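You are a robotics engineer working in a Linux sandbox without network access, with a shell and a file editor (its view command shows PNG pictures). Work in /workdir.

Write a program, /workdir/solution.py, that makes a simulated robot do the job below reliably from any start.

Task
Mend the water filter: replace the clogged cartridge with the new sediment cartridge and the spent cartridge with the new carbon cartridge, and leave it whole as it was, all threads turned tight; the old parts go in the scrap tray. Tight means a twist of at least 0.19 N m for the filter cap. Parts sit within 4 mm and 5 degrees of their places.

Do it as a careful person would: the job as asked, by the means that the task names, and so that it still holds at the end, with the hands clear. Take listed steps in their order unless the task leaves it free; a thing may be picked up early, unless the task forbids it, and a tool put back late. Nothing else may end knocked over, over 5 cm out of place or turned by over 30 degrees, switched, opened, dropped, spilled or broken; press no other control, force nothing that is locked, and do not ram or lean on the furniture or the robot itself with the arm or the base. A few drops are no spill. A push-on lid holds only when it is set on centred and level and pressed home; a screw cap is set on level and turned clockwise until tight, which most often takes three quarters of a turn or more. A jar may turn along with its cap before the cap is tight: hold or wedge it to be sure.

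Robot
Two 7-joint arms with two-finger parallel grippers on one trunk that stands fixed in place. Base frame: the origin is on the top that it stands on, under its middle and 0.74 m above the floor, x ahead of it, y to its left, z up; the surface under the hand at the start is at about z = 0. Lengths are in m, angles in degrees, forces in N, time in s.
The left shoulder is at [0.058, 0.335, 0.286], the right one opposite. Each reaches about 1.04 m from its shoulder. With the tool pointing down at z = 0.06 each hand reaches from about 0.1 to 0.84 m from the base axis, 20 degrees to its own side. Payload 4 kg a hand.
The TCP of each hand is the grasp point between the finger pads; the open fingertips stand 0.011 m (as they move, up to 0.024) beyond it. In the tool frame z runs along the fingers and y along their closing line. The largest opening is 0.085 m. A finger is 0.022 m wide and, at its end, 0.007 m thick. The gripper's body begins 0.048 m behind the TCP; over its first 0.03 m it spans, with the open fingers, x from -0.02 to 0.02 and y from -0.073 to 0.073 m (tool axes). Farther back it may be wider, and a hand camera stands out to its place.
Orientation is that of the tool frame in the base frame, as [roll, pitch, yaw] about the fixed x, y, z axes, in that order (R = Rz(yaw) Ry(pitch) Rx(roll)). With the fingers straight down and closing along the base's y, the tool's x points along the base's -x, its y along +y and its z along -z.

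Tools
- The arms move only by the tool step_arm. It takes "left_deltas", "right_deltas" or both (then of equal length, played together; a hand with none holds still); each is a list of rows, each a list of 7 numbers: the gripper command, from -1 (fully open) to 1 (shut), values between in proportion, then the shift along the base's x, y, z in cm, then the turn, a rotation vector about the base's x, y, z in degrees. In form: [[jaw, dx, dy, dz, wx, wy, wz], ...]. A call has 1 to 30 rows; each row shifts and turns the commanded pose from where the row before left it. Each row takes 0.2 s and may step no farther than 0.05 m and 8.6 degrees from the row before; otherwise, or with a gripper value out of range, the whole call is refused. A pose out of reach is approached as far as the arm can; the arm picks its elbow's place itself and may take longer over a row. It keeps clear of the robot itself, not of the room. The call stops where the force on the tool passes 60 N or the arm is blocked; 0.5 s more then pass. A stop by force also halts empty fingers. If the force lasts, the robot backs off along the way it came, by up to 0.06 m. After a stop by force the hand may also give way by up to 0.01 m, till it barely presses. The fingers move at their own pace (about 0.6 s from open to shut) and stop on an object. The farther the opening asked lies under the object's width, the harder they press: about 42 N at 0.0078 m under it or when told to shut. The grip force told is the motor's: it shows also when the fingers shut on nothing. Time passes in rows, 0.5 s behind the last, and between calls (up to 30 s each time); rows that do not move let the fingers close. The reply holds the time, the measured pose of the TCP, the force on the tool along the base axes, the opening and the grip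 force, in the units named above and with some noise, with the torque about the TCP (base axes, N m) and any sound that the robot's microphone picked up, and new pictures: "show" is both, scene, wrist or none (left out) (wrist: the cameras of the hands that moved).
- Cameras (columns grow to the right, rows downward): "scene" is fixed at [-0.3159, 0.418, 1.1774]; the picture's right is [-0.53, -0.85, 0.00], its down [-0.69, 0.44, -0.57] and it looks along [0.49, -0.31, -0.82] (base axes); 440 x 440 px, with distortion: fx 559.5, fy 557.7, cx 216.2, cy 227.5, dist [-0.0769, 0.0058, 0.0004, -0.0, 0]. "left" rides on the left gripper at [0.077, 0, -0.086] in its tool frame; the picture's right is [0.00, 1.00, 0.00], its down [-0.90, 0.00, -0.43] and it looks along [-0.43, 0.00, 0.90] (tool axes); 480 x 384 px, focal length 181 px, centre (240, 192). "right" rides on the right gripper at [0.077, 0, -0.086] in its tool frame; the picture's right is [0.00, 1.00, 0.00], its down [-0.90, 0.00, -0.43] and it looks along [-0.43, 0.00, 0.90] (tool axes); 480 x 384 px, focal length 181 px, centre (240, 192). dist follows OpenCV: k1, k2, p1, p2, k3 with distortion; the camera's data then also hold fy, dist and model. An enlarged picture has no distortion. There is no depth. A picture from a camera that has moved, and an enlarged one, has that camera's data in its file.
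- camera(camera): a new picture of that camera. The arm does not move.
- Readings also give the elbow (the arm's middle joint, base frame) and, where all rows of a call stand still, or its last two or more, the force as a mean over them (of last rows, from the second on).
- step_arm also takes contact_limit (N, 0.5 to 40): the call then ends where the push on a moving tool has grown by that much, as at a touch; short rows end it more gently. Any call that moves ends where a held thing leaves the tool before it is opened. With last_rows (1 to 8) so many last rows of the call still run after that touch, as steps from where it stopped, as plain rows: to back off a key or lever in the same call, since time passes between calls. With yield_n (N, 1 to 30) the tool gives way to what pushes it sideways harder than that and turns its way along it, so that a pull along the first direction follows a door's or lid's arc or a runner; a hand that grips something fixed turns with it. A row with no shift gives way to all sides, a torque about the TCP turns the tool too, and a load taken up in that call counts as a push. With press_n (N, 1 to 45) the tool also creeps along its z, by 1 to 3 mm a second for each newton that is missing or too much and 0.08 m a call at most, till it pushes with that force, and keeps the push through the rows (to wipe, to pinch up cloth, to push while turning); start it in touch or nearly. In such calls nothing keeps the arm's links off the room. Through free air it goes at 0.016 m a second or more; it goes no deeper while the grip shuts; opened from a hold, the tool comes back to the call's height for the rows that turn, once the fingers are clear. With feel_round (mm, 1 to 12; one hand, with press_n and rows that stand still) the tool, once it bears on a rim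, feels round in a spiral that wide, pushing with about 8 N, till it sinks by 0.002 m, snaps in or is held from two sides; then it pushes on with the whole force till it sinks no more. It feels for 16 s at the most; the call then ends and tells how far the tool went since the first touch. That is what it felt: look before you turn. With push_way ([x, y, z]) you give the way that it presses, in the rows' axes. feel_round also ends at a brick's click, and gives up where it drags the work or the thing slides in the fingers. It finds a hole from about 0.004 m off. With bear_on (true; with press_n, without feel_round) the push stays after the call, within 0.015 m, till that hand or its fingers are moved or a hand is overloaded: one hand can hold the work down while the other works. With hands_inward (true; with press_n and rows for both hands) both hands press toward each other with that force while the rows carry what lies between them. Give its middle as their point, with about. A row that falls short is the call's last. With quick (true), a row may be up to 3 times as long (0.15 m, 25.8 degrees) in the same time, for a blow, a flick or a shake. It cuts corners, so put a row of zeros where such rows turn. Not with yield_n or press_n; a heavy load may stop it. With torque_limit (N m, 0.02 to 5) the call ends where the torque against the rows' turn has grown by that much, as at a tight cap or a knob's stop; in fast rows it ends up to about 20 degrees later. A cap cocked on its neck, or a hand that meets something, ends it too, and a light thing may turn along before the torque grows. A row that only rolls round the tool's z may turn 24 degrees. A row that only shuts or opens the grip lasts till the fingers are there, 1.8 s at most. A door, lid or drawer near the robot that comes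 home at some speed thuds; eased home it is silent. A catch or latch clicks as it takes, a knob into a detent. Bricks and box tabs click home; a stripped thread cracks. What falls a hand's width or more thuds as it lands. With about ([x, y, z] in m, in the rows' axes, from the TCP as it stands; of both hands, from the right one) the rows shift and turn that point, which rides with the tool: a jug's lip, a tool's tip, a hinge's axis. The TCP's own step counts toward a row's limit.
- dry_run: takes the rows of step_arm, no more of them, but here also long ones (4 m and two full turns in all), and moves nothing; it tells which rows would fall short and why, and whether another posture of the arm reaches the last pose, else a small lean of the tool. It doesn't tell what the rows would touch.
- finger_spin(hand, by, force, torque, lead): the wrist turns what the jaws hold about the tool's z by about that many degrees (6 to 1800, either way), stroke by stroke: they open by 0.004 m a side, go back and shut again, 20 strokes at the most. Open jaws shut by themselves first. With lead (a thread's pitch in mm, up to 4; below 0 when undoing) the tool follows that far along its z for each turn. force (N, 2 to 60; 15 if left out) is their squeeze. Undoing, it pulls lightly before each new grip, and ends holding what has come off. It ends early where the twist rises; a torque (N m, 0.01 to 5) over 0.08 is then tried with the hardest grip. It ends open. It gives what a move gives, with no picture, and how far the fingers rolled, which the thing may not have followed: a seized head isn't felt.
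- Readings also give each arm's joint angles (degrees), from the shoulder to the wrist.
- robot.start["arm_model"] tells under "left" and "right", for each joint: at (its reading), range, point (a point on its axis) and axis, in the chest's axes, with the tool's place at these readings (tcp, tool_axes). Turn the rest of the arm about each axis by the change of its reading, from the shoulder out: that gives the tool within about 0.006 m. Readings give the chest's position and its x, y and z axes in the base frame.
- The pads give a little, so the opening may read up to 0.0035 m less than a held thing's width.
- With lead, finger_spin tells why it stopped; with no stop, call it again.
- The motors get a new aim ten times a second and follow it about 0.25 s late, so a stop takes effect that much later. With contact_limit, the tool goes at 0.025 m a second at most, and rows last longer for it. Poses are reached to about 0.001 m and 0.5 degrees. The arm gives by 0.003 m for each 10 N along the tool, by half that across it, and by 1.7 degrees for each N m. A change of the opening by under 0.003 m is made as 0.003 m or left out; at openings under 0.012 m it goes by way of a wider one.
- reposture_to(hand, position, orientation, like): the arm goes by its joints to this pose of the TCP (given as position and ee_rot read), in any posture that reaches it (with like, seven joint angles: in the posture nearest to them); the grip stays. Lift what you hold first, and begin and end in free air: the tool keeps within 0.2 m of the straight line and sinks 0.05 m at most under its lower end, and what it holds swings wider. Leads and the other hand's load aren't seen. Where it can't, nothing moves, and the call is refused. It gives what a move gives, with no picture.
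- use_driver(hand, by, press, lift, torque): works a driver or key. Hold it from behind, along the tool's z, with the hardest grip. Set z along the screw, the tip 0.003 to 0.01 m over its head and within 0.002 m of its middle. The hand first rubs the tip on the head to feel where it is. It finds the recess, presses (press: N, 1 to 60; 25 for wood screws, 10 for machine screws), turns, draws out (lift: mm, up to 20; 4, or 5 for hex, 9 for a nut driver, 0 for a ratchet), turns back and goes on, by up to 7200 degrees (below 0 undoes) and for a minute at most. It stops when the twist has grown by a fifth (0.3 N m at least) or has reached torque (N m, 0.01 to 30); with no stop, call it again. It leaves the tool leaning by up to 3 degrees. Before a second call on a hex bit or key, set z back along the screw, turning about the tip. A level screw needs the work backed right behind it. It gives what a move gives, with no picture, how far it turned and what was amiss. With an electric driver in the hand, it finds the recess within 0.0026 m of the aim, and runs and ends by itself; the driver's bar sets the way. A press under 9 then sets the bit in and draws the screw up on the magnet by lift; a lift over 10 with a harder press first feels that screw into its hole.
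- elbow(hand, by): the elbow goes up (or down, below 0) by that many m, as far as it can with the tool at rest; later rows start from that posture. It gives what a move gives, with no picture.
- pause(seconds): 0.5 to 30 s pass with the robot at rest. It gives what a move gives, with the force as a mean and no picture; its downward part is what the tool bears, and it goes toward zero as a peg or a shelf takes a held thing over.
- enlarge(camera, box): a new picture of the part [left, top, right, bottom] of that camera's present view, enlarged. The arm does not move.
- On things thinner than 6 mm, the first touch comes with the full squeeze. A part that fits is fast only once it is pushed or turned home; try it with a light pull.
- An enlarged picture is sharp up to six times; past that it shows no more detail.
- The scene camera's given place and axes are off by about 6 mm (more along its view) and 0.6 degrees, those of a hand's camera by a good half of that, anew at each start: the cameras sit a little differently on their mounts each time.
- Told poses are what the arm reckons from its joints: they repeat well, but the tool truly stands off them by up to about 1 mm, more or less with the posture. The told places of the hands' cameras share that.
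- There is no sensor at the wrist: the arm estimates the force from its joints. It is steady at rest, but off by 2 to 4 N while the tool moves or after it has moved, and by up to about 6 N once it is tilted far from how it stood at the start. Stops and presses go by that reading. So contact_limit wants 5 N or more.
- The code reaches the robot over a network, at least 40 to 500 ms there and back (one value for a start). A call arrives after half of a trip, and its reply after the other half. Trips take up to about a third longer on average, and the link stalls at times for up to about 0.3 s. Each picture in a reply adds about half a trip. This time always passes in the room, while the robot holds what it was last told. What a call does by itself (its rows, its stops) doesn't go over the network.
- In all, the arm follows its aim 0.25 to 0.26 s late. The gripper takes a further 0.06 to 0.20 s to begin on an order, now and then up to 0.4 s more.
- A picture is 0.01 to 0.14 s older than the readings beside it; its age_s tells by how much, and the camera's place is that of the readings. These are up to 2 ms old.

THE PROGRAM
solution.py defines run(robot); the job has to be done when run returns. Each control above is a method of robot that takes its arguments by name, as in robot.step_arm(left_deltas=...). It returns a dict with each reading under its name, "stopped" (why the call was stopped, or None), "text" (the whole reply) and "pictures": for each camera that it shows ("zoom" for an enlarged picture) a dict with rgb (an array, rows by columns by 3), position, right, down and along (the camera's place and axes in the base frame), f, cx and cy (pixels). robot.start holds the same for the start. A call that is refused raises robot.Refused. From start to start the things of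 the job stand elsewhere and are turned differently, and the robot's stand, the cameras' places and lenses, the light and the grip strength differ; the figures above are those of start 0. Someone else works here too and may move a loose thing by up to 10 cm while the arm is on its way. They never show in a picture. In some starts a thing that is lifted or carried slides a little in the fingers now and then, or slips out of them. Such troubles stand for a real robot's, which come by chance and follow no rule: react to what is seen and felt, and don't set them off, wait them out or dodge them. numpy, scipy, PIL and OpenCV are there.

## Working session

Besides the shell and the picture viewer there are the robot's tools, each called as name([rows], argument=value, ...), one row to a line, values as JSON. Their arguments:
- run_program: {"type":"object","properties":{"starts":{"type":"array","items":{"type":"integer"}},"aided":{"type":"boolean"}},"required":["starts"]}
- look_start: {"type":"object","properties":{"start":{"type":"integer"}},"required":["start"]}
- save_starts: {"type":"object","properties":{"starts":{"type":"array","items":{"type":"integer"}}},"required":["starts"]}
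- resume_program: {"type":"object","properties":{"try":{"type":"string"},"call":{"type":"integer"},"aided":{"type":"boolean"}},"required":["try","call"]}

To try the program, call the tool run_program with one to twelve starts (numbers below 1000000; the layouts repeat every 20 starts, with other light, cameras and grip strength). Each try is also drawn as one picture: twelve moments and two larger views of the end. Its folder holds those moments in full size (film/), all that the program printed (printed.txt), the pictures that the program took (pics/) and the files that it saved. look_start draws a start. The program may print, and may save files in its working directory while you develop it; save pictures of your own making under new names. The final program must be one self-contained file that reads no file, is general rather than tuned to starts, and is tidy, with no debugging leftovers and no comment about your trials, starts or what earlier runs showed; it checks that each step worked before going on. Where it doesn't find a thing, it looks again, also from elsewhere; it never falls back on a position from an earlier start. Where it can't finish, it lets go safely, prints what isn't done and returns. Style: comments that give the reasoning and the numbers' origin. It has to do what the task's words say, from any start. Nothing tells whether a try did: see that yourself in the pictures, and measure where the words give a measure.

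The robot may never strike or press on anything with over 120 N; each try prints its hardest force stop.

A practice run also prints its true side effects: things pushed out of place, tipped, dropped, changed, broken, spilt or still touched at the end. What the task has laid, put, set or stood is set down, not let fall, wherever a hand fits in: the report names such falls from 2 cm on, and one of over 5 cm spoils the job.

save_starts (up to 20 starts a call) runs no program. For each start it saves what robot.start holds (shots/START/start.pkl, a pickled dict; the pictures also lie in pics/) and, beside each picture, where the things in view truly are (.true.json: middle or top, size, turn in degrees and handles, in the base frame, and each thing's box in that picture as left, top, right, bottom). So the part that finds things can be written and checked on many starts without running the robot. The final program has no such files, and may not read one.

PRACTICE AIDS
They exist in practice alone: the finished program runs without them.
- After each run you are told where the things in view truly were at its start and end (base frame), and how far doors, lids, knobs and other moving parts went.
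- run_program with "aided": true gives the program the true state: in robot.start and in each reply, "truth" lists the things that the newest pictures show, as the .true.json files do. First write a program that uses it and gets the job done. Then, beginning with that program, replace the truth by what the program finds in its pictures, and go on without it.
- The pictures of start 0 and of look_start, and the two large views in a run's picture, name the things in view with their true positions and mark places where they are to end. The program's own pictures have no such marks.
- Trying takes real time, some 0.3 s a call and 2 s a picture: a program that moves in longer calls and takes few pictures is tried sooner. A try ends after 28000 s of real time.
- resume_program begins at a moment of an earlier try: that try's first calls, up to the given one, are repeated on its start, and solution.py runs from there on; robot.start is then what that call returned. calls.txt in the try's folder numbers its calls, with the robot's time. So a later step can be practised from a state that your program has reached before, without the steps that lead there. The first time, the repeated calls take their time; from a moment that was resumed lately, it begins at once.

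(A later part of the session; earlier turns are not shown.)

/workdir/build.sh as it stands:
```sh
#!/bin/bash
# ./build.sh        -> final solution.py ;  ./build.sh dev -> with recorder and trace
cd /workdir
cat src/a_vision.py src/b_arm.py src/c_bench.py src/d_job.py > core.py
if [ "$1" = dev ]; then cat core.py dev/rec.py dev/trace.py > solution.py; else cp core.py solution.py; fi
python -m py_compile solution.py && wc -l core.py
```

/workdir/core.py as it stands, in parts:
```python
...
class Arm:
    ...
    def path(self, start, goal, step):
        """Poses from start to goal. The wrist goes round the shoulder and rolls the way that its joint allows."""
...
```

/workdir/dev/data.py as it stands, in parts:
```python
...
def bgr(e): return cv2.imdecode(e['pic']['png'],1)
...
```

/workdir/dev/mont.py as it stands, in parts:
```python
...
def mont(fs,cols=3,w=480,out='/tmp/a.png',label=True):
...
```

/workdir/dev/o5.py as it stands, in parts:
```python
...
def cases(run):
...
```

```bash
cd /workdir && cat src/d_job.py
```

```text
# --------------------------------------------------------------------------------------------------------------- job

GOOD_FIT = 0.62         # a part that is there has edges under 0.7 of its outline or more
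STROKE = 282            # twelve rows of 23.5 degrees, within the wrist's range
CAP_CLEAR = 0.072       # an opening that leaves 7 mm on each side of a cap
TIGHT = 0.4             # N m: twice the twist asked for, as the wrist's estimate of it is rough
LOOKOUT = 0.38          # a height over everything; a picture from there takes in 0.45 by 1.1 m
ELBOW_UP = [-52, 12, 0, 78, 0, 90, 0]       # the joints of either arm where it is parked
VIEWPOINTS = [(0.28, 0.15), (0.28, -0.15), (0.35, 0.42), (0.35, -0.42), (0.5, 0.2), (0.5, -0.2), (0.18, 0.0)]
TURNS = [0] + [side * angle for angle in range(20, 121, 20) for side in (1, -1)]    # of the wrist, the least first


def carrying_height(part):
    """The TCP's height at which the fingers and their load pass over the housings."""
    return 0.32 if part and not part.is_cap else 0.24


def grasp_pose(part, axes):
    """A cap is taken just over its middle, a cartridge by the end that stands out of a housing. What lies is taken
    a little further in, and high enough for the fingers to clear the table."""
    if part.upright:
        return Pose(part.centre + (0.006 if part.is_cap else part.half - 0.002) * UP, axes)
    point = part.centre - (part.half - 0.012) * np.sign(part.axis @ axes[:, 2]) * part.axis
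    return Pose(point + max(0, FINGER_REACH + 0.002 - part.radius) * UP, axes)


class Job:
    def __init__(self, robot):
        self.robot = robot
        self.bench = Bench()
        self.arms = [Arm(robot, 'left'), Arm(robot, 'right')]
        self.searches = 0
        self.homes = [0, 1]     # the housings of the clogged and of the spent cartridge

    # Getting about

    def nearest_arms(self, *points):
        return sorted(self.arms, key=lambda arm: sum(apart(point, arm.shoulder) for point in points))

    def go(self, arm, goal):
        """Straight up, across at the lowest height that clears everything by 2 cm, and straight down."""
        columns = np.vstack([self.bench.columns(arm.held), MAST])
        edge = max(self.bench.far_edge, foremost(arm.spheres(arm.aim)) + 0.01)
        lowest = max(carrying_height(arm.held), arm.aim.position[2], goal.position[2])
        for height in np.arange(lowest, 0.5, 0.03):
            start, end = level_with(arm.aim, height), level_with(goal, height)
            swept = np.vstack([arm.spheres(pose) for pose in arm.path(start, end, 0.03)])
            if arm.reaches(end, most_roll=160) and foremost(swept) < edge and gaps(swept, columns).min() > 0.02:
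                break
        else:
            raise Trouble(f'the {arm.side} arm has no free way')
        arm.move(start)
        arm.move(end, step=0.03 if arm.held else 0.045)
        arm.move(goal)

    def park(self, arm):
        """Out to its own side, out of the other arm's way, and there into its plainest posture."""
        if not arm.parked:
            place = np.array([0.3, 0.65 * arm.sign, LOOKOUT])
            yaw = arm.heading(place)
            self.go(arm, Pose(place, tool_axes(yaw)))
            arm.command('reposture_to', position=place.tolist(), orientation=[180, 0, float(yaw)], like=ELBOW_UP)
            arm.parked = True

    def travel(self, arm, goal):
        for other in self.arms:
            if other is not arm or arm.wound_up:
                self.park(other)
        self.go(arm, goal)
        if arm.wound_up:
            self.park(arm)
            self.go(arm, goal)

    def choose(self, arm, poses, part):
        """The first of these poses at which the hand has 2 cm of room, or else the one with the most. The arm has
        to reach it from above. The housing that the hand works at is no obstacle."""
        columns = np.vstack([self.bench.columns(part), ROBOT])
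        best, most = None, 0.003
        for pose in poses:
            if arm.reaches(pose) and arm.reaches(level_with(pose, max(pose.position[2], carrying_height(part)))):
                worked_at = (apart(columns, pose.position) < 0.02) & (pose.position[2] > NECK_TOP)
                hand = hand_spheres(pose, WIDE_OPEN)
                room = min(gaps(hand, columns[~worked_at]).min(), self.bench.far_edge - foremost(hand))
                if room > 0.02:
                    return pose
                if room > most:
                    best, most = pose, room
        return best

    # Looking

    def look(self, arm):
        view = arm.view()
        self.bench.update(view, [other.held for other in self.arms])
        return view

    def look_round(self, things, first=()):
        """From one viewpoint after another, till these things are seen. Each search begins with another turn of
        the camera, so that a wrong find is not made twice."""
        yaws = np.roll([0, 70, -70], self.searches)
        self.searches += 1
        for yaw, place in [(yaw, place) for yaw in yaws for place in [*first, *VIEWPOINTS]]:
            if not any(thing.lost for thing in things):
                return
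            pose = Pose(at_height(place, LOOKOUT), tool_axes(yaw))
            for arm in self.nearest_arms(place):
                if self.choose(arm, [pose], None):
                    self.travel(arm, pose)
                    self.look(arm)
                    break

    def find(self, thing):
        """Makes sure that its place is known."""
        if isinstance(thing, Part) and thing.lost and thing.centre is not None:
            self.bench.guess_fall(thing)
        if isinstance(thing, Part) and thing.housing is not None:
            self.find(self.bench.filter)
            if thing.lost:
                self.hover(thing)
        elif thing.lost:
            last = thing.centre if isinstance(thing, Part) else thing.pose
            self.look_round([thing], [] if last is None else [last])
            if thing.lost:
                raise Trouble(f'the {thing.name} is not to be seen')

    def sight(self, arm, part, rise=0.0003):
        """Measures a part that the hand is over. Its height is known to about `rise`. Returns the height seen."""
        expected = part.centre
        wide = self.look(arm)
        if apart(part.centre, expected) > 0.025:
            raise Trouble(f'the {part.name} is not where it was')
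        zoom = arm.enlarge(wide, part.surround(0.018))
        housed = part.housing is not None
        quality, centre, axis = zoom.fit(part.top_outline if housed and not part.is_cap else part.outline,
                                         *part.nearby(0.014, 0.002), (0.002, 0.002, rise), 0 if part.upright else 2)
        if quality < GOOD_FIT:
            if housed and not part.lost:
                self.bench.filter.lost = True
            else:
                part.housing, part.lost = None, True
                part.centre = at_height(part.centre + 0.01 * housed, part.half)
            raise Trouble(f'the {part.name} is not where it was')
        # A cartridge has play in its housing, a cap has next to none.
        if housed and (part.is_cap or apart(centre, self.bench.housing(part.housing)) > 0.004):
            self.bench.fix_housing(part.housing, centre)
        part.centre, part.lost = at_height(centre, part.centre[2]), False
        part.axis = UP if part.upright else unit(at_height(axis, 0))
        return centre[2]

    def check_grip(self, arm, zoom):
        """Measures whether the held part has slid or swung between the pads. The jaws leave it no other way."""
        part, (across, closing, _) = arm.held, arm.pose.axes.T
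        steps = grid(np.arange(-0.024, 0.01, 0.0015), span(0.003, 0.0015), span(9, 1.5))
        swings = turn(steps[:, 2:] * closing)
        centres = arm.pose.position + swings @ (part.centre - arm.pose.position)
        axes = swings @ part.axis
        quality, centre, axis = zoom.fit(part.outline, centres + steps[:, :1] * axes + steps[:, 1:2] * across, axes,
                                         (0.002,) * 3, 2)
        # Less than 2.5 mm and 3 degrees is within what the picture can tell.
        swung = np.linalg.norm(swing(part.axis, axis)) > 3
        if quality > GOOD_FIT and (swung or np.linalg.norm(centre - part.centre) > 0.0025):
            part.centre, part.axis = centre, axis if swung else part.axis
            arm.hold(part)

    def sight_mouth(self, arm, number, zoom):
        """Measures an open housing past the held part and the cartridge that may stand out of it."""
        foot = self.bench.housing(number)
        inside = [[*foot[:2], CARTRIDGE_RADIUS, NECK_TOP, SEATED_TOP]] if arm.held.is_cap else []
        zoom.cover(np.vstack([arm.held.columns(), *inside]), 0.0015)
        feet = foot + grid(span(0.01, 0.001), span(0.01, 0.001), [0])
        quality, foot, _ = zoom.fit(mouth_outline, feet, UP, (0.002, 0.002, 0.0002))
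        if quality < 0.45:      # clear plastic has faint edges
            self.bench.filter.lost = True
            raise Trouble('the housing is not where it was')
        self.bench.fix_housing(number, foot)

    # Taking and putting

    def hover(self, part, destinations=(), turned=0):
        """Brings a hand over the part, turned as it will take it, and measures the part. Returns the arm.

        A hand leans only where the part is too near its shoulder. One that lies is taken at 45 degrees, so that the
        hand leans as much the other way once it is upright."""
        arms = self.nearest_arms(part.centre, *destinations[:1])
        able = [arm for arm in arms if self.serves(arm, destinations)]
        for arm, lean in [(arm, lean) for arm in able + arms for lean in (0, 10, 20, 30)]:
            if not part.upright:
                ways = [(bearing(part.axis) + end, -45) for end in (0, 180)]
            else:
                ways = [(arm.heading(part.centre) + by, lean) for by in TURNS]
            grasp = self.choose(arm, [grasp_pose(part, tool_axes(*way)) for way in ways[:1 if turned else None]], part)
            if grasp and not (turned and lean):
                # At 0.19 the fingers are over anything that stands on the table.
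                place = at_height(grasp.position, max(grasp.position[2] + 0.06, 0.19))
                self.travel(arm, Pose(place, turn(turned * UP) @ grasp.axes))
                self.sight(arm, part)
                return arm
        raise Trouble(f'no hand can get at the {part.name}')

    @staticmethod
    def serves(arm, places):
        """Whether the arm can lower a part onto one of these places."""
        return any(all(arm.reaches(Pose(at_height(place, z), tool_axes(arm.heading(place)))) for z in (0.125, 0.32))
                   for place in places)

    def reach_for(self, part, destinations=(), turned=0):
        """Brings open fingers round the part. It is measured again there, as it may have been moved meanwhile."""
        arm = self.hover(part, destinations, turned)
        grasp = grasp_pose(part, arm.aim.axes if part.upright else tool_axes(
            bearing(part.axis * np.sign(part.axis @ arm.aim.axes[:, 2])), -45))
        arm.move(level_with(grasp, arm.aim.position[2]))
        arm.move(raised(grasp, 0.045))
        if arm.feel(-0.045, step=0.005):
            raise Trouble(f'the fingers met something on their way to the {part.name}')
        self.sight(arm, part)
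        grasp = grasp_pose(part, grasp.axes)
        if apart(grasp.position, arm.aim.position) > 0.008:
            raise Trouble(f'the {part.name} is not where it was')
        arm.move(grasp)
        return arm

    def squeeze(self, arm, part):
        arm.open_to(0)
        if not arm.grips(part):
            raise Trouble(f'the fingers missed the {part.name}')

    def pick(self, part, destinations):
        self.find(part)
        arm = self.reach_for(part, destinations)
        self.squeeze(arm, part)
        if not part.upright:
            part.axis = -np.sign(part.axis @ arm.pose.axes[:, 2]) * part.axis     # the end in the hand is its top
        housing = part.housing
        arm.hold(part)
        # The filter weighs about 15 N, so less than that tells whether a cartridge comes out by itself.
        if housing is not None and arm.feel(0.006, limit=12, step=0.003):
            arm.held, part.housing = None, housing
            raise Trouble(f'the {part.name} is stuck')
        arm.move(level_with(arm.aim, carrying_height(part)), step=0.025)
        return arm

    def fetch(self, part, destinations):
        """Ends with the part upright in a hand that can take it to one of the destinations. Where the first grasp is no
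        good for that, the part is stood on the table and taken again."""
        for _ in range(3):
            arm = self.pick(part, destinations)
            if part.upright and self.serves(arm, destinations):
                return arm
            self.set_aside(arm, destinations[0])
        raise Trouble(f'the {part.name} cannot be brought to its place')

    def carry(self, arm, centres):
        """Brings the held part upright over the first of these places for its middle that the hand can get at."""
        axes = arm.righted()
        for centre in centres:
            yaw = arm.heading(centre) - bearing(axes[:, 0])
            pose = self.choose(arm, [arm.placing(centre, turn((yaw + by) * UP) @ axes) for by in TURNS], arm.held)
            if pose:
                self.travel(arm, level_with(pose, carrying_height(arm.held)))
                return centre
        raise Trouble(f'there is no place for the {arm.held.name}')

    def lower(self, arm, centre, clear):
        """Lowers the held part till it touches, slowly from `clear` over its place. Returns how much too high it is."""
        pose = arm.placing(centre, arm.righted())
        arm.move(level_with(pose, arm.aim.position[2]))
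        arm.move(raised(pose, clear))
        if not arm.feel(-clear - 0.008, step=0.005 if clear > 0.1 else 0.003):
            raise Trouble(f'the {arm.held.name} did not come to rest')
        return arm.held.centre[2] - centre[2]

    def release(self, arm, height, housing=None):
        """Lets go of a part that rests with its middle at this height, and sees from above that it has stayed."""
        part, arm.held = arm.held, None
        part.centre, part.axis, part.housing = at_height(part.centre, height), UP, housing
        part.lost = True
        arm.open_to(WIDE_OPEN)
        arm.move(level_with(arm.aim, max(arm.aim.position[2] + 0.06, 0.19)))
        part.lost = housing is not None
        self.sight(arm, part)

    def set_down(self, arm, places, ground):
        """Stands the held part on the first of places() that still shows the ground's colour from above."""
        part = arm.held
        for _ in range(4):
            centre = self.carry(arm, places() + part.half * UP)
            wide = self.look(arm)
            wide.cover(part.columns(), 0.004)
            share, seen = wide.share((ground,), disc(centre - part.half * UP, part.radius + 0.012))
            if share > 0.9 and seen > 0.2 and np.any(apart(places(), centre) < 0.012):
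                self.check_grip(arm, arm.enlarge(wide, part.surround(0.015)))
                # It may still slide in the fingers, by 25 mm at the most.
                self.lower(arm, centre, 0.03)
                self.release(arm, centre[2])
                return
        raise Trouble(f'there is no free place for the {part.name}')

    def set_aside(self, arm, near=None):
        near = arm.aim.position if near is None else near
        self.set_down(arm, lambda: self.bench.free_places(arm.held, near), 'wood')

    def seat(self, part, number):
        """Puts a cartridge into a housing or a cap onto it."""
        self.find(self.bench.filter)
        arm = self.fetch(part, [self.bench.housing(number)])
        # How high its middle is to be, what it passes first, and how much higher it may stop: a cartridge that
        # has slid up in the fingers sinks home by itself, but a cap 3 mm too high is on the neck's rim.
        height, first, slack = (CAP_SET_ON, SEATED_TOP, 0.003) if part.is_cap else (SEATED, NECK_TOP, 0.015)
        for _ in range(4):
            centre = self.carry(arm, [at_height(self.bench.housing(number), height)])
            wide = self.look(arm)
            if apart(self.bench.housing(number), centre) > 0.01:
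                continue
            mouth = ring(at_height(centre, COLLAR_TOP), UP, COLLAR_RADIUS + 0.015, 12)[0]
            zoom = arm.enlarge(wide, np.vstack([part.surround(0.01), mouth]))
            self.check_grip(arm, zoom)
            self.sight_mouth(arm, number, zoom)
            if self.lower(arm, at_height(self.bench.housing(number), height), first + part.half - height + 0.02) < slack:
                self.release(arm, height, number)
                return
        raise Trouble(f'the {part.name} does not go into its place')

    # Threads

    def unscrew(self, cap):
        """Ends with the cap in a hand, which follows the thread's rise so as not to lift the filter."""
        arm = self.reach_for(cap, turned=-STROKE / 2)
        housing, rise = cap.housing, PITCH * STROKE / 360
        for _ in range(8):
            self.squeeze(arm, cap)
            if arm.roll(STROKE, rise):
                raise Trouble(f'the {cap.name} does not turn')
            cap.centre = cap.centre + rise * UP
            if cap.centre[2] > CAP_SET_ON:
                arm.hold(cap)
                if not arm.feel(0.004, limit=7, step=0.002):    # a light pull, half the filter's weight
                    arm.move(raised(arm.aim, 0.045), step=0.01)
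                    return arm
                arm.held, cap.housing, cap.centre = None, housing, at_height(cap.centre, CAP_SET_ON)
            self.turn_back(arm, cap, -STROKE)
        raise Trouble(f'the {cap.name} does not come off')

    @staticmethod
    def turn_back(arm, cap, angle):
        arm.open_to(CAP_CLEAR)
        if arm.roll(angle, grasp_pose(cap, arm.aim.axes).position[2] - arm.aim.position[2]):
            raise Trouble(f'the hand cannot turn round the {cap.name}')

    def screw_down(self, cap):
        """Long strokes under a light press bring it to 100 degrees short of home, short ones from there to tight."""
        arm = self.reach_for(cap, turned=STROKE / 2)
        left = (cap.centre[2] - CAP_HOME) / PITCH * 360 - 100
        while left > 0:
            angle = min(left, STROKE)
            self.squeeze(arm, cap)
            # The wrist's estimate wanders by 0.25 N m in a fast turn, so the limit is well over that.
            stopped = arm.roll(-angle, press_n=5, torque_limit=0.7)
            cap.centre, left = cap.centre - PITCH * angle / 360 * UP, 0 if stopped else left - angle
            if left:
                self.turn_back(arm, cap, angle)
        for _ in range(4):
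            stopped = arm.command('finger_spin', by=300, force=15, torque=TIGHT, lead=1000 * PITCH)['stopped'] or ''
            if 'rose to the torque' in stopped:
                break
        else:
            raise Trouble(f'the {cap.name} does not get tight')
        arm.open_to(WIDE_OPEN)
        arm.move(raised(arm.aim, 0.06))
        cap.centre = at_height(cap.centre, CAP_HOME)
        # A cap that is cocked on its thread gets tight too, but 9 mm too high.
        height = self.sight(arm, cap, rise=0.004)
        if height > CAP_HOME + 0.004:
            cap.centre = at_height(cap.centre, min(height, CAP_SET_ON))
            self.set_aside(self.unscrew(cap))
            raise Trouble(f'the {cap.name} was tight before it was home')

    # The steps. Each goes on from whatever state it finds.

    def survey(self):
        bench = self.bench
        for arm in self.arms:
            bench.update(View(self.robot.start['pictures'][arm.side], arm.mount, arm.opening))
        self.look_round(bench.fixtures + bench.new)
        for thing in [bench.filter, bench.tray] + bench.new:
            self.find(thing)

    def calibrate(self, arm):
        """The camera's told place is off by more than the parts' play. Seen from three sides and two heights, a
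        closed cap has to stay in one place, and that gives the camera's true one."""
        self.find(self.bench.filter)
        cap = min(self.bench.caps, key=lambda cap: (not self.serves(arm, [cap.centre]), apart(cap.centre, arm.shoulder)))
        arm.mount, sightings = np.zeros(6), []
        for turned, height in ((100, 0.33), (-20, 0.21), (-140, 0.21)):
            self.travel(arm, Pose(at_height(cap.centre, height), tool_axes(arm.heading(cap.centre) + turned)))
            wide = self.look(arm)
            wide.cover(ROBOT, 0)
            self.bench.fix_housing(cap.housing, cap.search(wide, *cap.nearby(0.03, 0.004))[1])
            zoom = arm.enlarge(wide, cap.surround(0.015))
            quality, centre, _ = zoom.fit(cap.outline, *cap.nearby(0.006, 0.001), (0.004, 0.004, 0.006))
            if quality < GOOD_FIT:
                self.bench.filter.lost = True
                raise Trouble(f'the {cap.name} is not where it was')
            sightings.append((zoom, centre))
        arm.mount, place = camera_mount(sightings)
        self.bench.fix_housing(cap.housing, place)

    def take_off(self, cap):
        self.find(cap)
        if cap.housing is not None:
            self.set_aside(self.unscrew(cap))

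    def tell_apart(self):
        """The clogged cartridge is brown and the spent one olive: the redder top is the clogged one's."""
        redness = []
        for part in self.bench.old:
            self.find(part)
            view = self.hover(part, self.bench.tray_places(part)).view()
            top = ring(at_height(part.centre, SEATED_TOP), UP, (HOLE_RADIUS + CARTRIDGE_RADIUS) / 2, 24)[0]
            redness.append(np.median(view.sample(view.tints(), view.project(top))[0][:, 0]))
        if abs(redness[0] - redness[1]) < 0.1:      # they differ by about 0.26
            raise Trouble('the old cartridges look alike')
        if redness[0] < redness[1]:
            clogged, spent = self.bench.old
            clogged.housing, spent.housing, clogged.centre, spent.centre = 1, 0, spent.centre, clogged.centre
            self.homes.reverse()

    def scrap(self, part):
        bench = self.bench
        self.find(bench.tray)
        self.find(part)
        if part.housing is not None or not bench.in_tray(part.centre):
            self.set_down(self.fetch(part, bench.tray_places(part)), lambda: bench.tray_places(part), 'red')

    def put_in(self, part):
        number = self.homes[self.bench.new.index(part)]
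        self.find(part)
        if part.housing != number:
            self.seat(part, number)

    def put_on(self, cap):
        number = self.bench.caps.index(cap)
        self.find(cap)
        if cap.housing != number:
            self.seat(cap, number)
        self.screw_down(cap)

    def inspect(self):
        """The old cartridges are the only loose things left, and so the only ones that may have gone astray."""
        for part in self.bench.old:
            self.find(part)
            self.hover(part)
            self.scrap(part)

    def clear_away(self):
        for arm in self.arms:
            self.park(arm)

    def steps(self):
        bench = self.bench
        return [('find the things', self.survey),
                *((f'calibrate the {arm.side} camera', partial(self.calibrate, arm)) for arm in self.arms[::-1]),
                *((f'take off the {cap.name}', partial(self.take_off, cap)) for cap in bench.caps),
                ('tell the old cartridges apart', self.tell_apart),
                *((f'scrap the {part.name}', partial(self.scrap, part)) for part in bench.old),
                *((f'put in the {part.name}', partial(self.put_in, part)) for part in bench.new),
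                *((f'screw on the {cap.name}', partial(self.put_on, cap)) for cap in bench.caps),
                ('check the scrap tray', self.inspect),
                ('take the hands away', self.clear_away)]

    def back_off(self):
        """After trouble: ends with both hands empty, open and over the things."""
        for arm in self.arms:
            if arm.held:
                self.set_aside(arm)
            elif not arm.parked:
                arm.open_to(WIDE_OPEN)
                arm.move(level_with(arm.aim, max(arm.aim.position[2], carrying_height(None))))

    def attempt(self, name, step, tries=8):
        for count in range(tries):
            try:
                if count:
                    self.back_off()
                step()
                return True
            except (Trouble, self.robot.Refused) as trouble:
                print(f'Trying to {name}: {trouble}.')
        return False


def camera_mount(sightings):
    """The camera's shift and turn, and the cap's place, that best explain where views without them saw a closed cap."""
    def misses(numbers):
        # The mount is off by about 4 mm and 0.4 degrees. A fit is good to 0.4 mm across its view and 1.5 mm along it.
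        result = [numbers[:6] / np.repeat([0.004, 0.4], 3)]
        for view, centre in sightings:
            seen = (centre - view.eye) @ view.axes
            miss = ((at_height(numbers[6:], CAP_HOME) - view.eye) @ view.axes - numbers[:3]) @ turn(numbers[3:6]) - seen
            along = dot(miss, unit(seen))
            result += [(miss - along * unit(seen)) / 0.0004, along / 0.0015]
        return np.concatenate(result)

    best = least_squares(misses, np.append(np.zeros(6), sightings[-1][1][:2]), x_scale='jac')
    if best.cost > 15:      # half the sum of squares; it is about 4 if nothing has moved
        raise Trouble('the filter has moved between the pictures')
    return best.x[:6], best.x[6:]


def run(robot):
    job = Job(robot)
    steps = job.steps()
    for done, (name, step) in enumerate(steps):
        if not job.attempt(name, step):
            job.attempt('let go', job.back_off, 3)
            job.attempt('take the hands away', job.clear_away, 2)
            print('Not done: ' + ', '.join(name for name, _ in steps[done:]) + '.')
            return
    print('The filter is mended.')
```

```bash
cd /workdir && cat dev/rec.py dev/trace.py dev/inject.py && cat dev/o5.py && cat dev/data.py && ls runs | tail -30
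```

```text
import pickle as _pk, cv2 as _cv
class Rec:
    """development only: logs every picture with truth and readings"""
    def __init__(s,robot):
        s.r=robot; s.start=robot.start; s.Refused=robot.Refused; s.tag='start'; s.n=0; s.last=robot.start
        s.f=open('log.pkl','wb'); s.put(robot.start,'start')
    def put(s,r,name):
        if 'left_position' in r: s.last=r
        for k,p in r.get('pictures',{}).items():
            q=dict(p); q['rgb']=None; 
            q['png']=_cv.imencode('.webp',p['rgb'][...,::-1],[_cv.IMWRITE_WEBP_QUALITY,101])[1]
            _pk.dump(dict(n=s.n,tag=s.tag,cam=k if k!='zoom' else s.cam,zoom=k=='zoom',pic=q,truth=r.get('truth'),read={a:b for a,b in s.last.items() if a not in('pictures','text','truth','arm_model')}),s.f)
        s.f.flush()
    def __getattr__(s,name):
        def f(**kw):
            s.cam=kw.get('camera'); r=getattr(s.r,name)(**kw); s.n+=1; s.put(r,name); return r
        return f

# ---- development only
import time as _time, traceback as _tb
np.set_printoptions(precision=4, suppress=True, linewidth=200)
_run = run
_T = open('trace.txt', 'w') if __name__ != 'offline' else None
def _log(*a):
    print(*a, file=_T); _T.flush()
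def _mm(v): return np.round(np.asarray(v) * 1000, 1).tolist()
def _truth(rec, part):
    name = 'filter cap' if part.is_cap else part.name
    ts = [t for t in (rec.truth or []) if t['name'] == name and 'centre' in t]
    if not ts or part.centre is None: return ''
    t = min(ts, key=lambda t: np.linalg.norm(np.array(t['centre']) - part.centre))
    return 'err %s tilt %s' % (_mm(part.centre - t['centre']), t.get('tilt'))
def run(robot):
    rec = Rec(robot); rec.truth = robot.start.get('truth')
    def now(): return '%6.1f #%d' % (rec.last['time_s'], rec.n)
    put = rec.put
    def put2(r, name):
        put(r, name)
        if r.get('truth') and name == 'camera': rec.truth = r['truth']
        if name not in ('camera', 'enlarge'):
            ex = {k: r[k] for k in ('heard', 'fingers rolled') if k in r}
            s = rec.side
            _log(now(), '    ', name, s[0], r[s + '_position'], r[s + '_ee_rot'], 'F', r[s + '_wrist_force'], 'Tz', r[s + '_ft_torque'][2], 'op', r[s + '_opening'], np.round(r[s + '_joint angles']).astype(int).tolist(), (r['stopped'] or '')[:150], ex or '')
            if 'heard' in r: print(now(), 'heard', r['heard'])
    rec.put = put2
    def wrap(cls, name, show=None):
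        f = getattr(cls, name)
        def g(self, *a, **k):
            desc = ' '.join(getattr(x, 'name', None) or getattr(x, 'side', None) or '' for x in a)
            if cls is Job: _log(now(), name, desc); rec.tag = name + ' ' + desc
            r = f(self, *a, **k)
            if show: _log(now(), '  ->', name, desc, show(self, r, *a))
            return r
        setattr(cls, name, g)
    for n in 'park look_round hover reach_for pick carry release set_down seat unscrew screw_down back_off tell_apart'.split(): wrap(Job, n)
    wrap(Job, 'calibrate', lambda s, r, arm: arm.mount * [1000, 1000, 1000, 1, 1, 1])
    wrap(Job, 'sight', lambda s, r, arm, p: '%s z %.1f %s' % (_mm(p.centre), r * 1000, _truth(rec, p)))
    wrap(Job, 'check_grip', lambda s, r, arm, z: '%s %s %s' % (_mm(arm.grip[0]), arm.grip[1], _truth(rec, arm.held)))
    wrap(Job, 'sight_mouth', lambda s, r, arm, n, z: _mm(s.bench.housing(n)))
    wrap(Job, 'lower', lambda s, r, *a: _mm(r))
    wrap(View, 'fit', lambda s, r, *a: 'q %.2f %s %s' % (r[0], _mm(r[1]), r[2]))
    upd = Bench.update
    def update(self, view, held=()):
        things = self.fixtures + self.parts
        def state(t): return (t.lost, None if getattr(t, 'pose', getattr(t, 'centre', None)) is None else tuple(getattr(t, 'pose', getattr(t, 'centre', None))))
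        before = [state(t) for t in things]; t0 = _time.process_time(); upd(self, view, held)
        for t, b in zip(things, before):
            if state(t) != b and getattr(t, 'housing', None) is None:
                _log(now(), '  TRACK', t.name, np.array(b[1]) if b[1] else None, '->', np.array(state(t)[1]), (t.axis, _truth(rec, t)) if isinstance(t, Part) else '', 'cpu %.1f' % (_time.process_time() - t0))
    Bench.update = update
    for n in ('follow', 'command'):
        def mk(f):
            def g(self, *a, **k):
                rec.side = self.side
                return f(self, *a, **k)
            return g
        setattr(Arm, n, mk(getattr(Arm, n)))
    att = Job.attempt
    def attempt(self, name, step, *a):
        _log(now(), '=====', name)
        def step2():
            try: step()
            except Trouble as t: _log(now(), '!!!!! TROUBLE', t); print(now(), end=' '); raise
        return att(self, name, step2, *a)
    Job.attempt = attempt
    try: _run(rec)
    except Exception: print(_tb.format_exc()[-1500:])
    print('end', now())

# ---- development only: makes held parts slip out
import random as _random
def inject(robot, job, chance, most=99):
    """chance(part) = probability per second of holding"""
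    step = robot.step_arm; state = dict(n=0)
    def step_arm(**kw):
        for arm in job.arms:
            rows = kw.get(arm.side + '_deltas')
            if rows and arm.held and state['n'] < most and 'press_n' not in kw:
                rows = [list(r) for r in rows]; z = arm.aim.position[2]
                for i in range(len(rows)):
                    if _random.random() < chance(arm.held) * 0.2:
                        rows += [[1, 0, 0, 0, 0, 0, 0]] * 0
                        for r in rows[i:]: r[0] = 1 - 2 * (2 * arm.held.radius + 0.005) / WIDE_OPEN
                        state['n'] += 1
                        print('INJECT', arm.held.name, np.round(arm.aim.position + np.sum([r[1:4] for r in rows[:i + 2]], 0) / 100, 2))
                        _log('INJECT', arm.held.name)
                        r = step(**{**kw, arm.side + '_deltas': rows})
                        if not r['stopped']: step(**{arm.side + '_deltas': [[rows[-1][0], 0, 0, 0, 0, 0, 0]] * 2})
                        r2 = step(**{arm.side + '_deltas': [[1, 0, 0, 0, 0, 0, 0]] * 2})
                        r2 = dict(r2); r2['stopped'] = r['stopped']
                        return r2
        return step(**kw)
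    robot.step_arm = step_arm
    return state
# fallen parts: colour search in the 'wide' picture, examine in the 'over' pictures
import sys; sys.path[:0]=['.','dev']
from core import *
import data, glob, re, time
np.set_printoptions(precision=3,suppress=True,linewidth=170)
def bench_from(T, e):
    b=Bench()
    def get(n): return [t for t in T.values() if t['name']==n]
    for f,n,off in zip((b.filter,b.tray,b.leaflet),('water filter','scrap tray','leaflet'),([.028,.009],[0,0],[0,0])):
        t=get(n)[0]; f.pose,f.lost=np.array([*(np.array(t['centre'][:2])-off),t['yaw']+90]),False
    b.move_filter(b.filter.pose)
    return b
def axis_of(t):
    return UP if t['tilt']<45 else -UP if t['tilt']>135 else turn(t['yaw']*UP)@[0,1.0,0]
def cases(run):
    L=data.load(run); T={}; mounts={}
    for l in open(f'runs/{run}/trace.txt'):
        m=re.search(r'-> calibrate (\w+) \[(.*)\]',l)
        if m: mounts[m[1]]=np.array(m[2].split(),float)/[1000,1000,1000,1,1,1]
    drops=[re.match(r'(.*? (?:cap|cartridge)) (\[.*?\]) (\S+) (\d+) rel',l) for l in open(f'runs/{run}/printed.txt')]
    drops=[dict(name=m[1],centre=eval(m[2]),yaw=float(m[3]),tilt=int(m[4])) for m in drops if m]
    k=-1; cur=None
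    for i,e in enumerate(L):
        for t in e['truth'] or []:
            if 'centre' in t and t['name']!='filter cap': T[t['name']]=t
        if e['cam']=='scene':
            if e['tag'].startswith('wide'): k+=1
            continue
        if e['tag'].startswith('wide') or e['tag'].startswith('over') and not e['zoom']:
            if k>=len(drops): continue
            yield drops[k],dict(T),e,(L[i+1] if e['tag'].startswith('over') else None),mounts[e['cam']]
def setup(d,T,e):
    b=bench_from(T,e); part=[p for p in b.parts if p.name==d['name']][0]
    for p in b.parts:
        if p is part: continue
        if p.is_cap:
            ts=[t for t in data.things(e,'filter cap') if not part.is_cap or np.linalg.norm(np.array(t['centre'])-d['centre'])>0.02]
            ts=ts[b.caps.index(p)*(not part.is_cap):]
        else: ts=[T[p.name]]
        p.housing=None; p.lost=not ts
        if ts: p.centre,p.axis,p.measured=np.array(ts[0]['centre']),axis_of(ts[0]),True
    part.housing=None
    return b,part
if __name__=='__main__':
  for run in sorted(glob.glob('runs/015*')):
    for d,T,e,z,mount in cases(run[5:]):
        b,part=setup(d,T,e); c=np.array(d['centre'])
        if min(apart(c,b.housing(k)) for k in (0,1))<0.02 or c[2]<0: continue
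        op=e['read'][e['cam']+'_opening']; v=View(data.pic(e),mount,op)
        part.lost,part.measured,part.centre=True,False,np.array(e['read'][e['cam']+'_position'])
        b.cover_others(v,part); tl=part.likeness(v,c,axis_of(d)); t0=time.time(); b.track_part(part,v)
        o='%-8s #%d %-4s %-8s %s t%3d true-like %.2f: '%(run[9:],e['n'],e['tag'][:4],part.name[:8],c,d['tilt'],tl)
        o+='LOST' if part.lost else 'err %4.0f %s'%(1000*np.linalg.norm(part.centre-c),'lying' if part.lying else 'stand')
        if z:
            if part.lost: part.centre,part.axis,part.lost=c+[0.01,0.01,0],UP,False; part.centre[2]=part.half
            qs=[]; f=Part.fit; Part.fit=lambda *a:(lambda r:(qs.append(r[0]),r)[1])(f(*a))
            b.examine(part,v,View(data.pic(z),mount,op)); Part.fit=f
            o+=' | '+('LOST' if part.lost else 'err %s ax %s'%(np.round(1000*(part.centre-c)),np.round(part.axis,2)))+' yaw %d q %s'%(d['yaw'],np.round(qs,2))
        print(o)
import pickle,cv2,numpy as np,glob
def load(run):
    out=[]
    with open(f'/workdir/runs/{run}/log.pkl','rb') as f:
        while True:
            try: e=pickle.load(f)
            except EOFError: break
            e['run']=run; out.append(e)
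    return out
def pic(e):
    p=dict(e['pic']); p['rgb']=cv2.imdecode(p.pop('png'),1)[...,::-1].copy(); return p
def bgr(e): return cv2.imdecode(e['pic']['png'],1)
def things(e,name): return [t for t in e['truth'] or [] if t['name']==name and 'centre' in t]
011_start1
012_start0
012_start12
013_start0
013_start12
013_start4
014_start10
014_start11
014_start13
014_start14
014_start15
014_start17
014_start18
014_start19
014_start4
014_start7
014_start8
014_start9
015_start0
015_start1
015_start10
015_start12
015_start14
015_start18
015_start19
015_start2
015_start3
015_start4
015_start5
015_start6
```

View /workdir/start0/pics/000_scene.png

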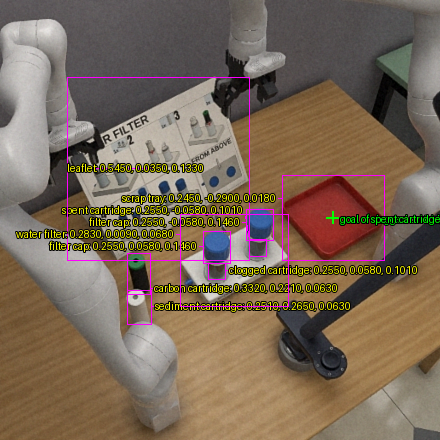

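```bash
cd /workdir && ./build.sh dev >/dev/null; time python dev/o5.py > /tmp/o5.txt 2>&1; wc -l /tmp/o5.txt; cut -c1-200 /tmp/o5.txt | grep over | cut -c1-190
```

```text
87 /tmp/o5.txt
start0   #251 over sediment [0.378 0.273 0.02 ] t 90 true-like 0.92: err    7 lying | err [-1. -1. -1.] ax [1.   0.06 0.  ] yaw 93 q [0.77 0.35 0.77]
start0   #274 over carbon c [0.332 0.186 0.02 ] t 90 true-like 0.71: err    2 lying | err [-1. -1. -1.] ax [0.34 0.94 0.  ] yaw -20 q [0.74 0.24 0.74]
start1   #173 over clogged  [ 0.183 -0.598  0.02 ] t 90 true-like 0.62: err   52 stand | err [ 1. -1. -1.] ax [-0.39  0.92  0.  ] yaw -156 q [0.46 0.32 0.8 ]
start1   #240 over carbon c [0.589 0.192 0.063] t  0 true-like 0.98: err    6 stand | err [ 0.  1. -1.] ax [0. 0. 1.] yaw 43 q [0.8  0.8  0.16]
start1   #262 over carbon c [0.468 0.017 0.063] t  0 true-like 0.43: LOST | err [ 0.  0. -1.] ax [0. 0. 1.] yaw 28 q [0.64 0.65 0.47]
start1   #288 over carbon c [ 0.335 -0.05   0.053] t 90 true-like 0.89: err    1 lying | err [ 1. -0.  1.] ax [-0.93  0.37  0.  ] yaw 69 q [0.86 0.21 0.86]
start12  #176 over second c [ 0.404 -0.061  0.029] t 90 true-like 1.00: err    1 lying | err [-0.  0.  0.] ax [ 1.   -0.01  0.  ] yaw -91 q [0.95 0.38 0.95 0.51 0.84]
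start12  #204 over spent ca [ 0.346 -0.295  0.067] t  0 true-like 0.75: err    2 stand | err [ 0. -0. -1.] ax [0. 0. 1.] yaw -144 q [0.87 0.87 0.42]
start12  #227 over spent ca [ 0.347 -0.296  0.067] t  0 true-like 0.75: err   13 stand | err [-0.  0. -1.] ax [0. 0. 1.] yaw -139 q [0.87 0.86 0.42]
start12  #250 over spent ca [ 0.339 -0.283  0.067] t  0 true-like 0.93: err    2 stand | err [-0.  0. -1.] ax [0. 0. 1.] yaw -136 q [0.85 0.84 0.45]
start12  #298 over carbon c [0.322 0.059 0.097] t  0 true-like 0.71: LOST | err [ -1.   1. -34.] ax [0. 0. 1.] yaw 6 q [0.62 0.21 0.55]
start14  #147 over first ca [0.36  0.185 0.029] t 90 true-like 1.00: err    2 lying | err [ 1. -0.  0.] ax [0.99 0.11 0.  ] yaw 96 q [0.95 0.54 0.95 0.58 0.78]
start18  #156 over first ca [0.47  0.38  0.023] t180 true-like 0.61: LOST | err [ 1. -0.  0.] ax [-0. -0. -1.] yaw -98 q [0.83 0.68 0.25 0.65 0.3 ]
start18  #200 over clogged  [0.371 0.057 0.019] t 90 true-like nan: LOST | err [1. 6. 1.] ax [-0.  1.  0.] yaw 0 q [0.33 0.58 0.81]
start18  #226 over spent ca [ 0.294 -0.228  0.067] t  0 true-like 1.00: err    2 stand | err [-0.  1. -1.] ax [0. 0. 1.] yaw -124 q [0.85 0.85 0.36]
start18  #250 over spent ca [ 0.296 -0.228  0.067] t  0 true-like 1.00: err    2 stand | err [-0.  0. -1.] ax [0. 0. 1.] yaw -113 q [0.85 0.85 0.33]
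start18  #270 over spent ca [ 0.293 -0.231  0.067] t  0 true-like 1.00: err    1 stand | err [-0.  1. -1.] ax [0. 0. 1.] yaw -116 q [0.87 0.87 0.36]
start18  #318 over carbon c [0.377 0.282 0.02 ] t 90 true-like 0.62: err    3 lying | err [ 2. -0. -1.] ax [ 1.   -0.07  0.  ] yaw 86 q [0.86 0.21 0.86]
start19  #189 over spent ca [ 0.497 -0.421  0.02 ] t 90 true-like 0.36: LOST | err [42.  6. 42.] ax [0. 0. 1.] yaw 38 q [0.4  0.65 0.42]
start19  #215 over sediment [0.305 0.242 0.02 ] t 90 true-like 0.79: err  315 lying | LOST yaw -172 q [0. 0. 0.]
start2   #146 over first ca [0.381 0.379 0.023] t  0 true-like 1.00: err    2 stand | err [0. 1. 0.] ax [0. 0. 1.] yaw -136 q [0.81 0.81 0.33 0.63 0.25]
start2   #169 over first ca [0.441 0.392 0.023] t180 true-like 0.77: err    2 stand | LOST yaw 124 q [0.62 0.62 0.28 0.51 0.3 ]
start3   #143 over first ca [0.4   0.378 0.023] t180 true-like 1.00: err    2 stand | err [-0.  1.  0.] ax [-0. -0. -1.] yaw 151 q [0.92 0.92 0.27 0.77 0.3 ]
start3   #177 over clogged  [ 0.274 -0.21   0.024] t 90 true-like 0.61: LOST | err [ 0. -0. -1.] ax [0.34 0.94 0.  ] yaw -20 q [0.25 0.27 0.94]
start3   #200 over spent ca [ 0.341 -0.284  0.067] t  0 true-like 1.00: err    8 stand | err [ 0. -0. -1.] ax [0. 0. 1.] yaw -140 q [0.71 0.71 0.37]
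start3   #222 over spent ca [ 0.34  -0.284  0.067] t  0 true-like 1.00: err    3 stand | err [ 0.  0. -1.] ax [0. 0. 1.] yaw -132 q [0.71 0.71 0.23]
start3   #244 over spent ca [ 0.342 -0.282  0.067] t  0 true-like 1.00: err    4 stand | err [ 0. -0. -1.] ax [0. 0. 1.] yaw -138 q [0.64 0.64 0.41]
start3   #293 over carbon c [0.434 0.205 0.02 ] t 90 true-like 0.71: err    3 lying | err [ 0.  1. -1.] ax [-0.94  0.35  0.  ] yaw 70 q [0.84 0.2  0.88]
start4   #143 over first ca [0.38  0.261 0.023] t180 true-like 1.00: err    2 stand | err [ 1. -0.  0.] ax [-0. -0. -1.] yaw 123 q [0.87 0.87 0.39 0.7  0.34]
start4   #169 over second c [ 0.435 -0.519  0.023] t180 true-like 1.00: err    1 stand | err [1. 1. 0.] ax [-0. -0. -1.] yaw -121 q [0.76 0.76 0.28 0.73 0.28]
start4   #190 over clogged  [ 0.233 -0.416  0.024] t 90 true-like 0.54: err   49 stand | err [-0.  1. -1.] ax [ 1.   -0.03  0.  ] yaw -91 q [0.25 0.25 0.81]
start4   #212 over spent ca [ 0.371 -0.228  0.02 ] t 90 true-like 0.25: err   51 lying | LOST yaw -157 q [0.49 0.43 0.43]
start4   #265 over carbon c [0.14  0.007 0.063] t  0 true-like 1.00: err    4 stand | err [ 0.  1. -1.] ax [0. 0. 1.] yaw 105 q [0.92 0.92 0.37]
start4   #290 over carbon c [ 0.129 -0.104  0.02 ] t 90 true-like 0.96: err    6 lying | err [-1.  0. -1.] ax [-0.22  0.98  0.  ] yaw -167 q [0.94 0.25 0.92]
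start5   #152 over first ca [0.359 0.243 0.023] t180 true-like 0.82: err    1 stand | err [ 1. -0.  0.] ax [-0. -0. -1.] yaw 123 q [0.77 0.76 0.28 0.68 0.31]
start5   #200 over clogged  [ 0.382 -0.198  0.02 ] t 90 true-like 0.64: LOST | err [ 1.  1. -1.] ax [-0.01  1.    0.  ] yaw 180 q [0.35 0.3  0.77]
start5   #232 over sediment [0.256 0.235 0.019] t 90 true-like 0.84: err  435 lying | LOST yaw -84 q [0. 0. 0.]
start6   #152 over first ca [0.545 0.375 0.023] t180 true-like 0.80: err   27 stand | LOST yaw 65 q [0.25 0.56 0.33 0.54 0.3 ]
start6   #176 over second c [ 0.546 -0.317  0.023] t  0 true-like 1.00: err    1 stand | err [-2. -2.  0.] ax [0. 0. 1.] yaw 93 q [0.66 0.66 0.3  0.62 0.27]
start6   #220 over clogged  [ 0.462 -0.31   0.02 ] t 90 true-like 0.70: err   43 stand | err [-0. -0. -1.] ax [0.17 0.99 0.  ] yaw 171 q [0.24 0.28 0.87]
start6   #275 over carbon c [0.428 0.068 0.02 ] t 90 true-like 0.79: LOST | err [ 1. -0. -1.] ax [-0.76  0.65  0.  ] yaw -131 q [0.08 0.16 0.91]
real	1m19.381s
user	1m17.035s
sys	0m2.075s
```

```bash
cd /workdir && cat dev/mont.py; cat dev/survey.py
```

```text
import sys,cv2,numpy as np,glob
def mont(fs,cols=3,w=480,out='/tmp/a.png',label=True):
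    ims=[]
    for f in fs:
        im=cv2.imread(f) if isinstance(f,str) else f.copy()
        h=int(w*0.8); s=min(w/im.shape[1],h/im.shape[0]); im=cv2.resize(im,None,fx=s,fy=s,interpolation=cv2.INTER_AREA if s<1 else cv2.INTER_CUBIC)
        c=np.zeros((h,w,3),np.uint8); c[:im.shape[0],:im.shape[1]]=im[:h,:w]
        if label and isinstance(f,str): cv2.putText(c,'/'.join(x for x in f.split('/') if x not in('runs','pics'))[-34:],(2,12),0,0.42,(0,255,255),1)
        ims.append(c)
    while len(ims)%cols: ims.append(ims[0]*0)
    cv2.imwrite(out,np.vstack([np.hstack(ims[i:i+cols]) for i in range(0,len(ims),cols)]))
if __name__=='__main__':
    mont(sys.argv[3:],int(sys.argv[1]),int(sys.argv[2]))

def _run(robot):
    job = Job(robot); b = job.bench
    for name, step in job.steps()[:6]:
        if not job.attempt(name, step): return
    _random.seed(int(robot.start['left_position'][0] * 1e4))
    on = [0.0]
    inject(robot, job, lambda p: on[0])
    def truth(part):
        ts = []
        for cam in ('scene', arm.side): ts += robot.camera(camera=cam).get('truth') or []
        ts = [t for t in ts if 'centre' in t and t['name'] == ('filter cap' if part.is_cap else part.name)]
        if part.is_cap:
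            other = b.caps[1 - b.caps.index(part)]
            ts = [t for t in ts if np.linalg.norm(t['centre'] - other.centre) > 0.015]
        return ts[-1] if ts else None
    for part in b.caps + b.old + b.new:
        k = (b.caps + b.old + b.new).index(part) % 2
        for n in range(3):
            try:
                dest = b.tray_places(part) if part in b.old else [b.housing(k)]
                arm = job.reach_for(part, dest); job.squeeze(arm, part); arm.hold(part); on[0] = 0.25
                arm.move(level_with(arm.aim, carrying_height(part)), step=0.025)
                job.carry(arm, [at_height(d, 0.067 if part in b.old else 0.155 if part.is_cap else SEATED) for d in dest])
                on[0] = 9; arm.open_to(0)
            except Trouble as t:
                on[0] = 0
                if 'slipped' not in str(t): print(part.name, t); job.back_off(); break
            job.back_off(); robot.pause(seconds=3) if 0 else None
            job.travel(arm, level_with(arm.aim, LOOKOUT)); robot.tag = 'wide ' + part.name
            t = truth(part)
            if not t: print(part.name, 'gone'); break
            print(part.name, t['centre'], t['yaw'], t['tilt'], 'rel', np.round(b.filter.own(np.array(t['centre']))[:2], 3))
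            part.centre = np.array(t['centre']); part.lost = False; part.axis = UP
            try:
                for arm2 in job.nearest_arms(part.centre):
                    axes = tool_axes(arm2.heading(part.centre))
                    pose = job.choose(arm2, [Pose(at_height(part.centre, 0.26) - 0.05 * a[:, 0], a) for a in (turn(by * UP) @ axes for by in TURNS)], None)
                    if pose:
                        job.travel(arm2, pose); robot.tag = 'over ' + part.name; wide = arm2.view()
                        arm2.enlarge(wide, ring(part.centre, UP, part.half + part.radius + 0.015, 12)[0]); break
            except Trouble as tr: print(tr)
            if t['tilt'] > 3 or t['centre'][2] > part.half + 0.006:
                if t['tilt'] > 45: part.axis = turn(t['yaw'] * UP) @ [1.0, 0, 0]
                break
    job.clear_away()
```

```bash
cd /workdir && cat > dev/o6.py <<'EOF'
import sys; sys.path[:0]=['.','dev']
from o5 import *
from mont import mont
import pickle,os
C=[]
for run in sorted(glob.glob('runs/015*')):
    for c in cases(run[5:]): C.append((run[9:],)+c)
pickle.dump(C,open('/tmp/cases.pkl','wb'))
want=[('start1',173),('start3',177),('start4',190),('start4',212),('start19',189),('start19',215),('start5',200),('start5',232),('start6',275),('start18',200),('start1',262),('start12',298)]
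ims=[]
for r,d,T,e,z,m in C:
    if (r,e['n']) in want:
        im=data.bgr(e); cv2.putText(im,'%s %d %s'%(r,e['n'],d['name']),(2,14),0,0.5,(0,255,255),1); ims.append(im)
mont(ims,4,480)
EOF
python dev/o6.py
```

```text
(no output)
```

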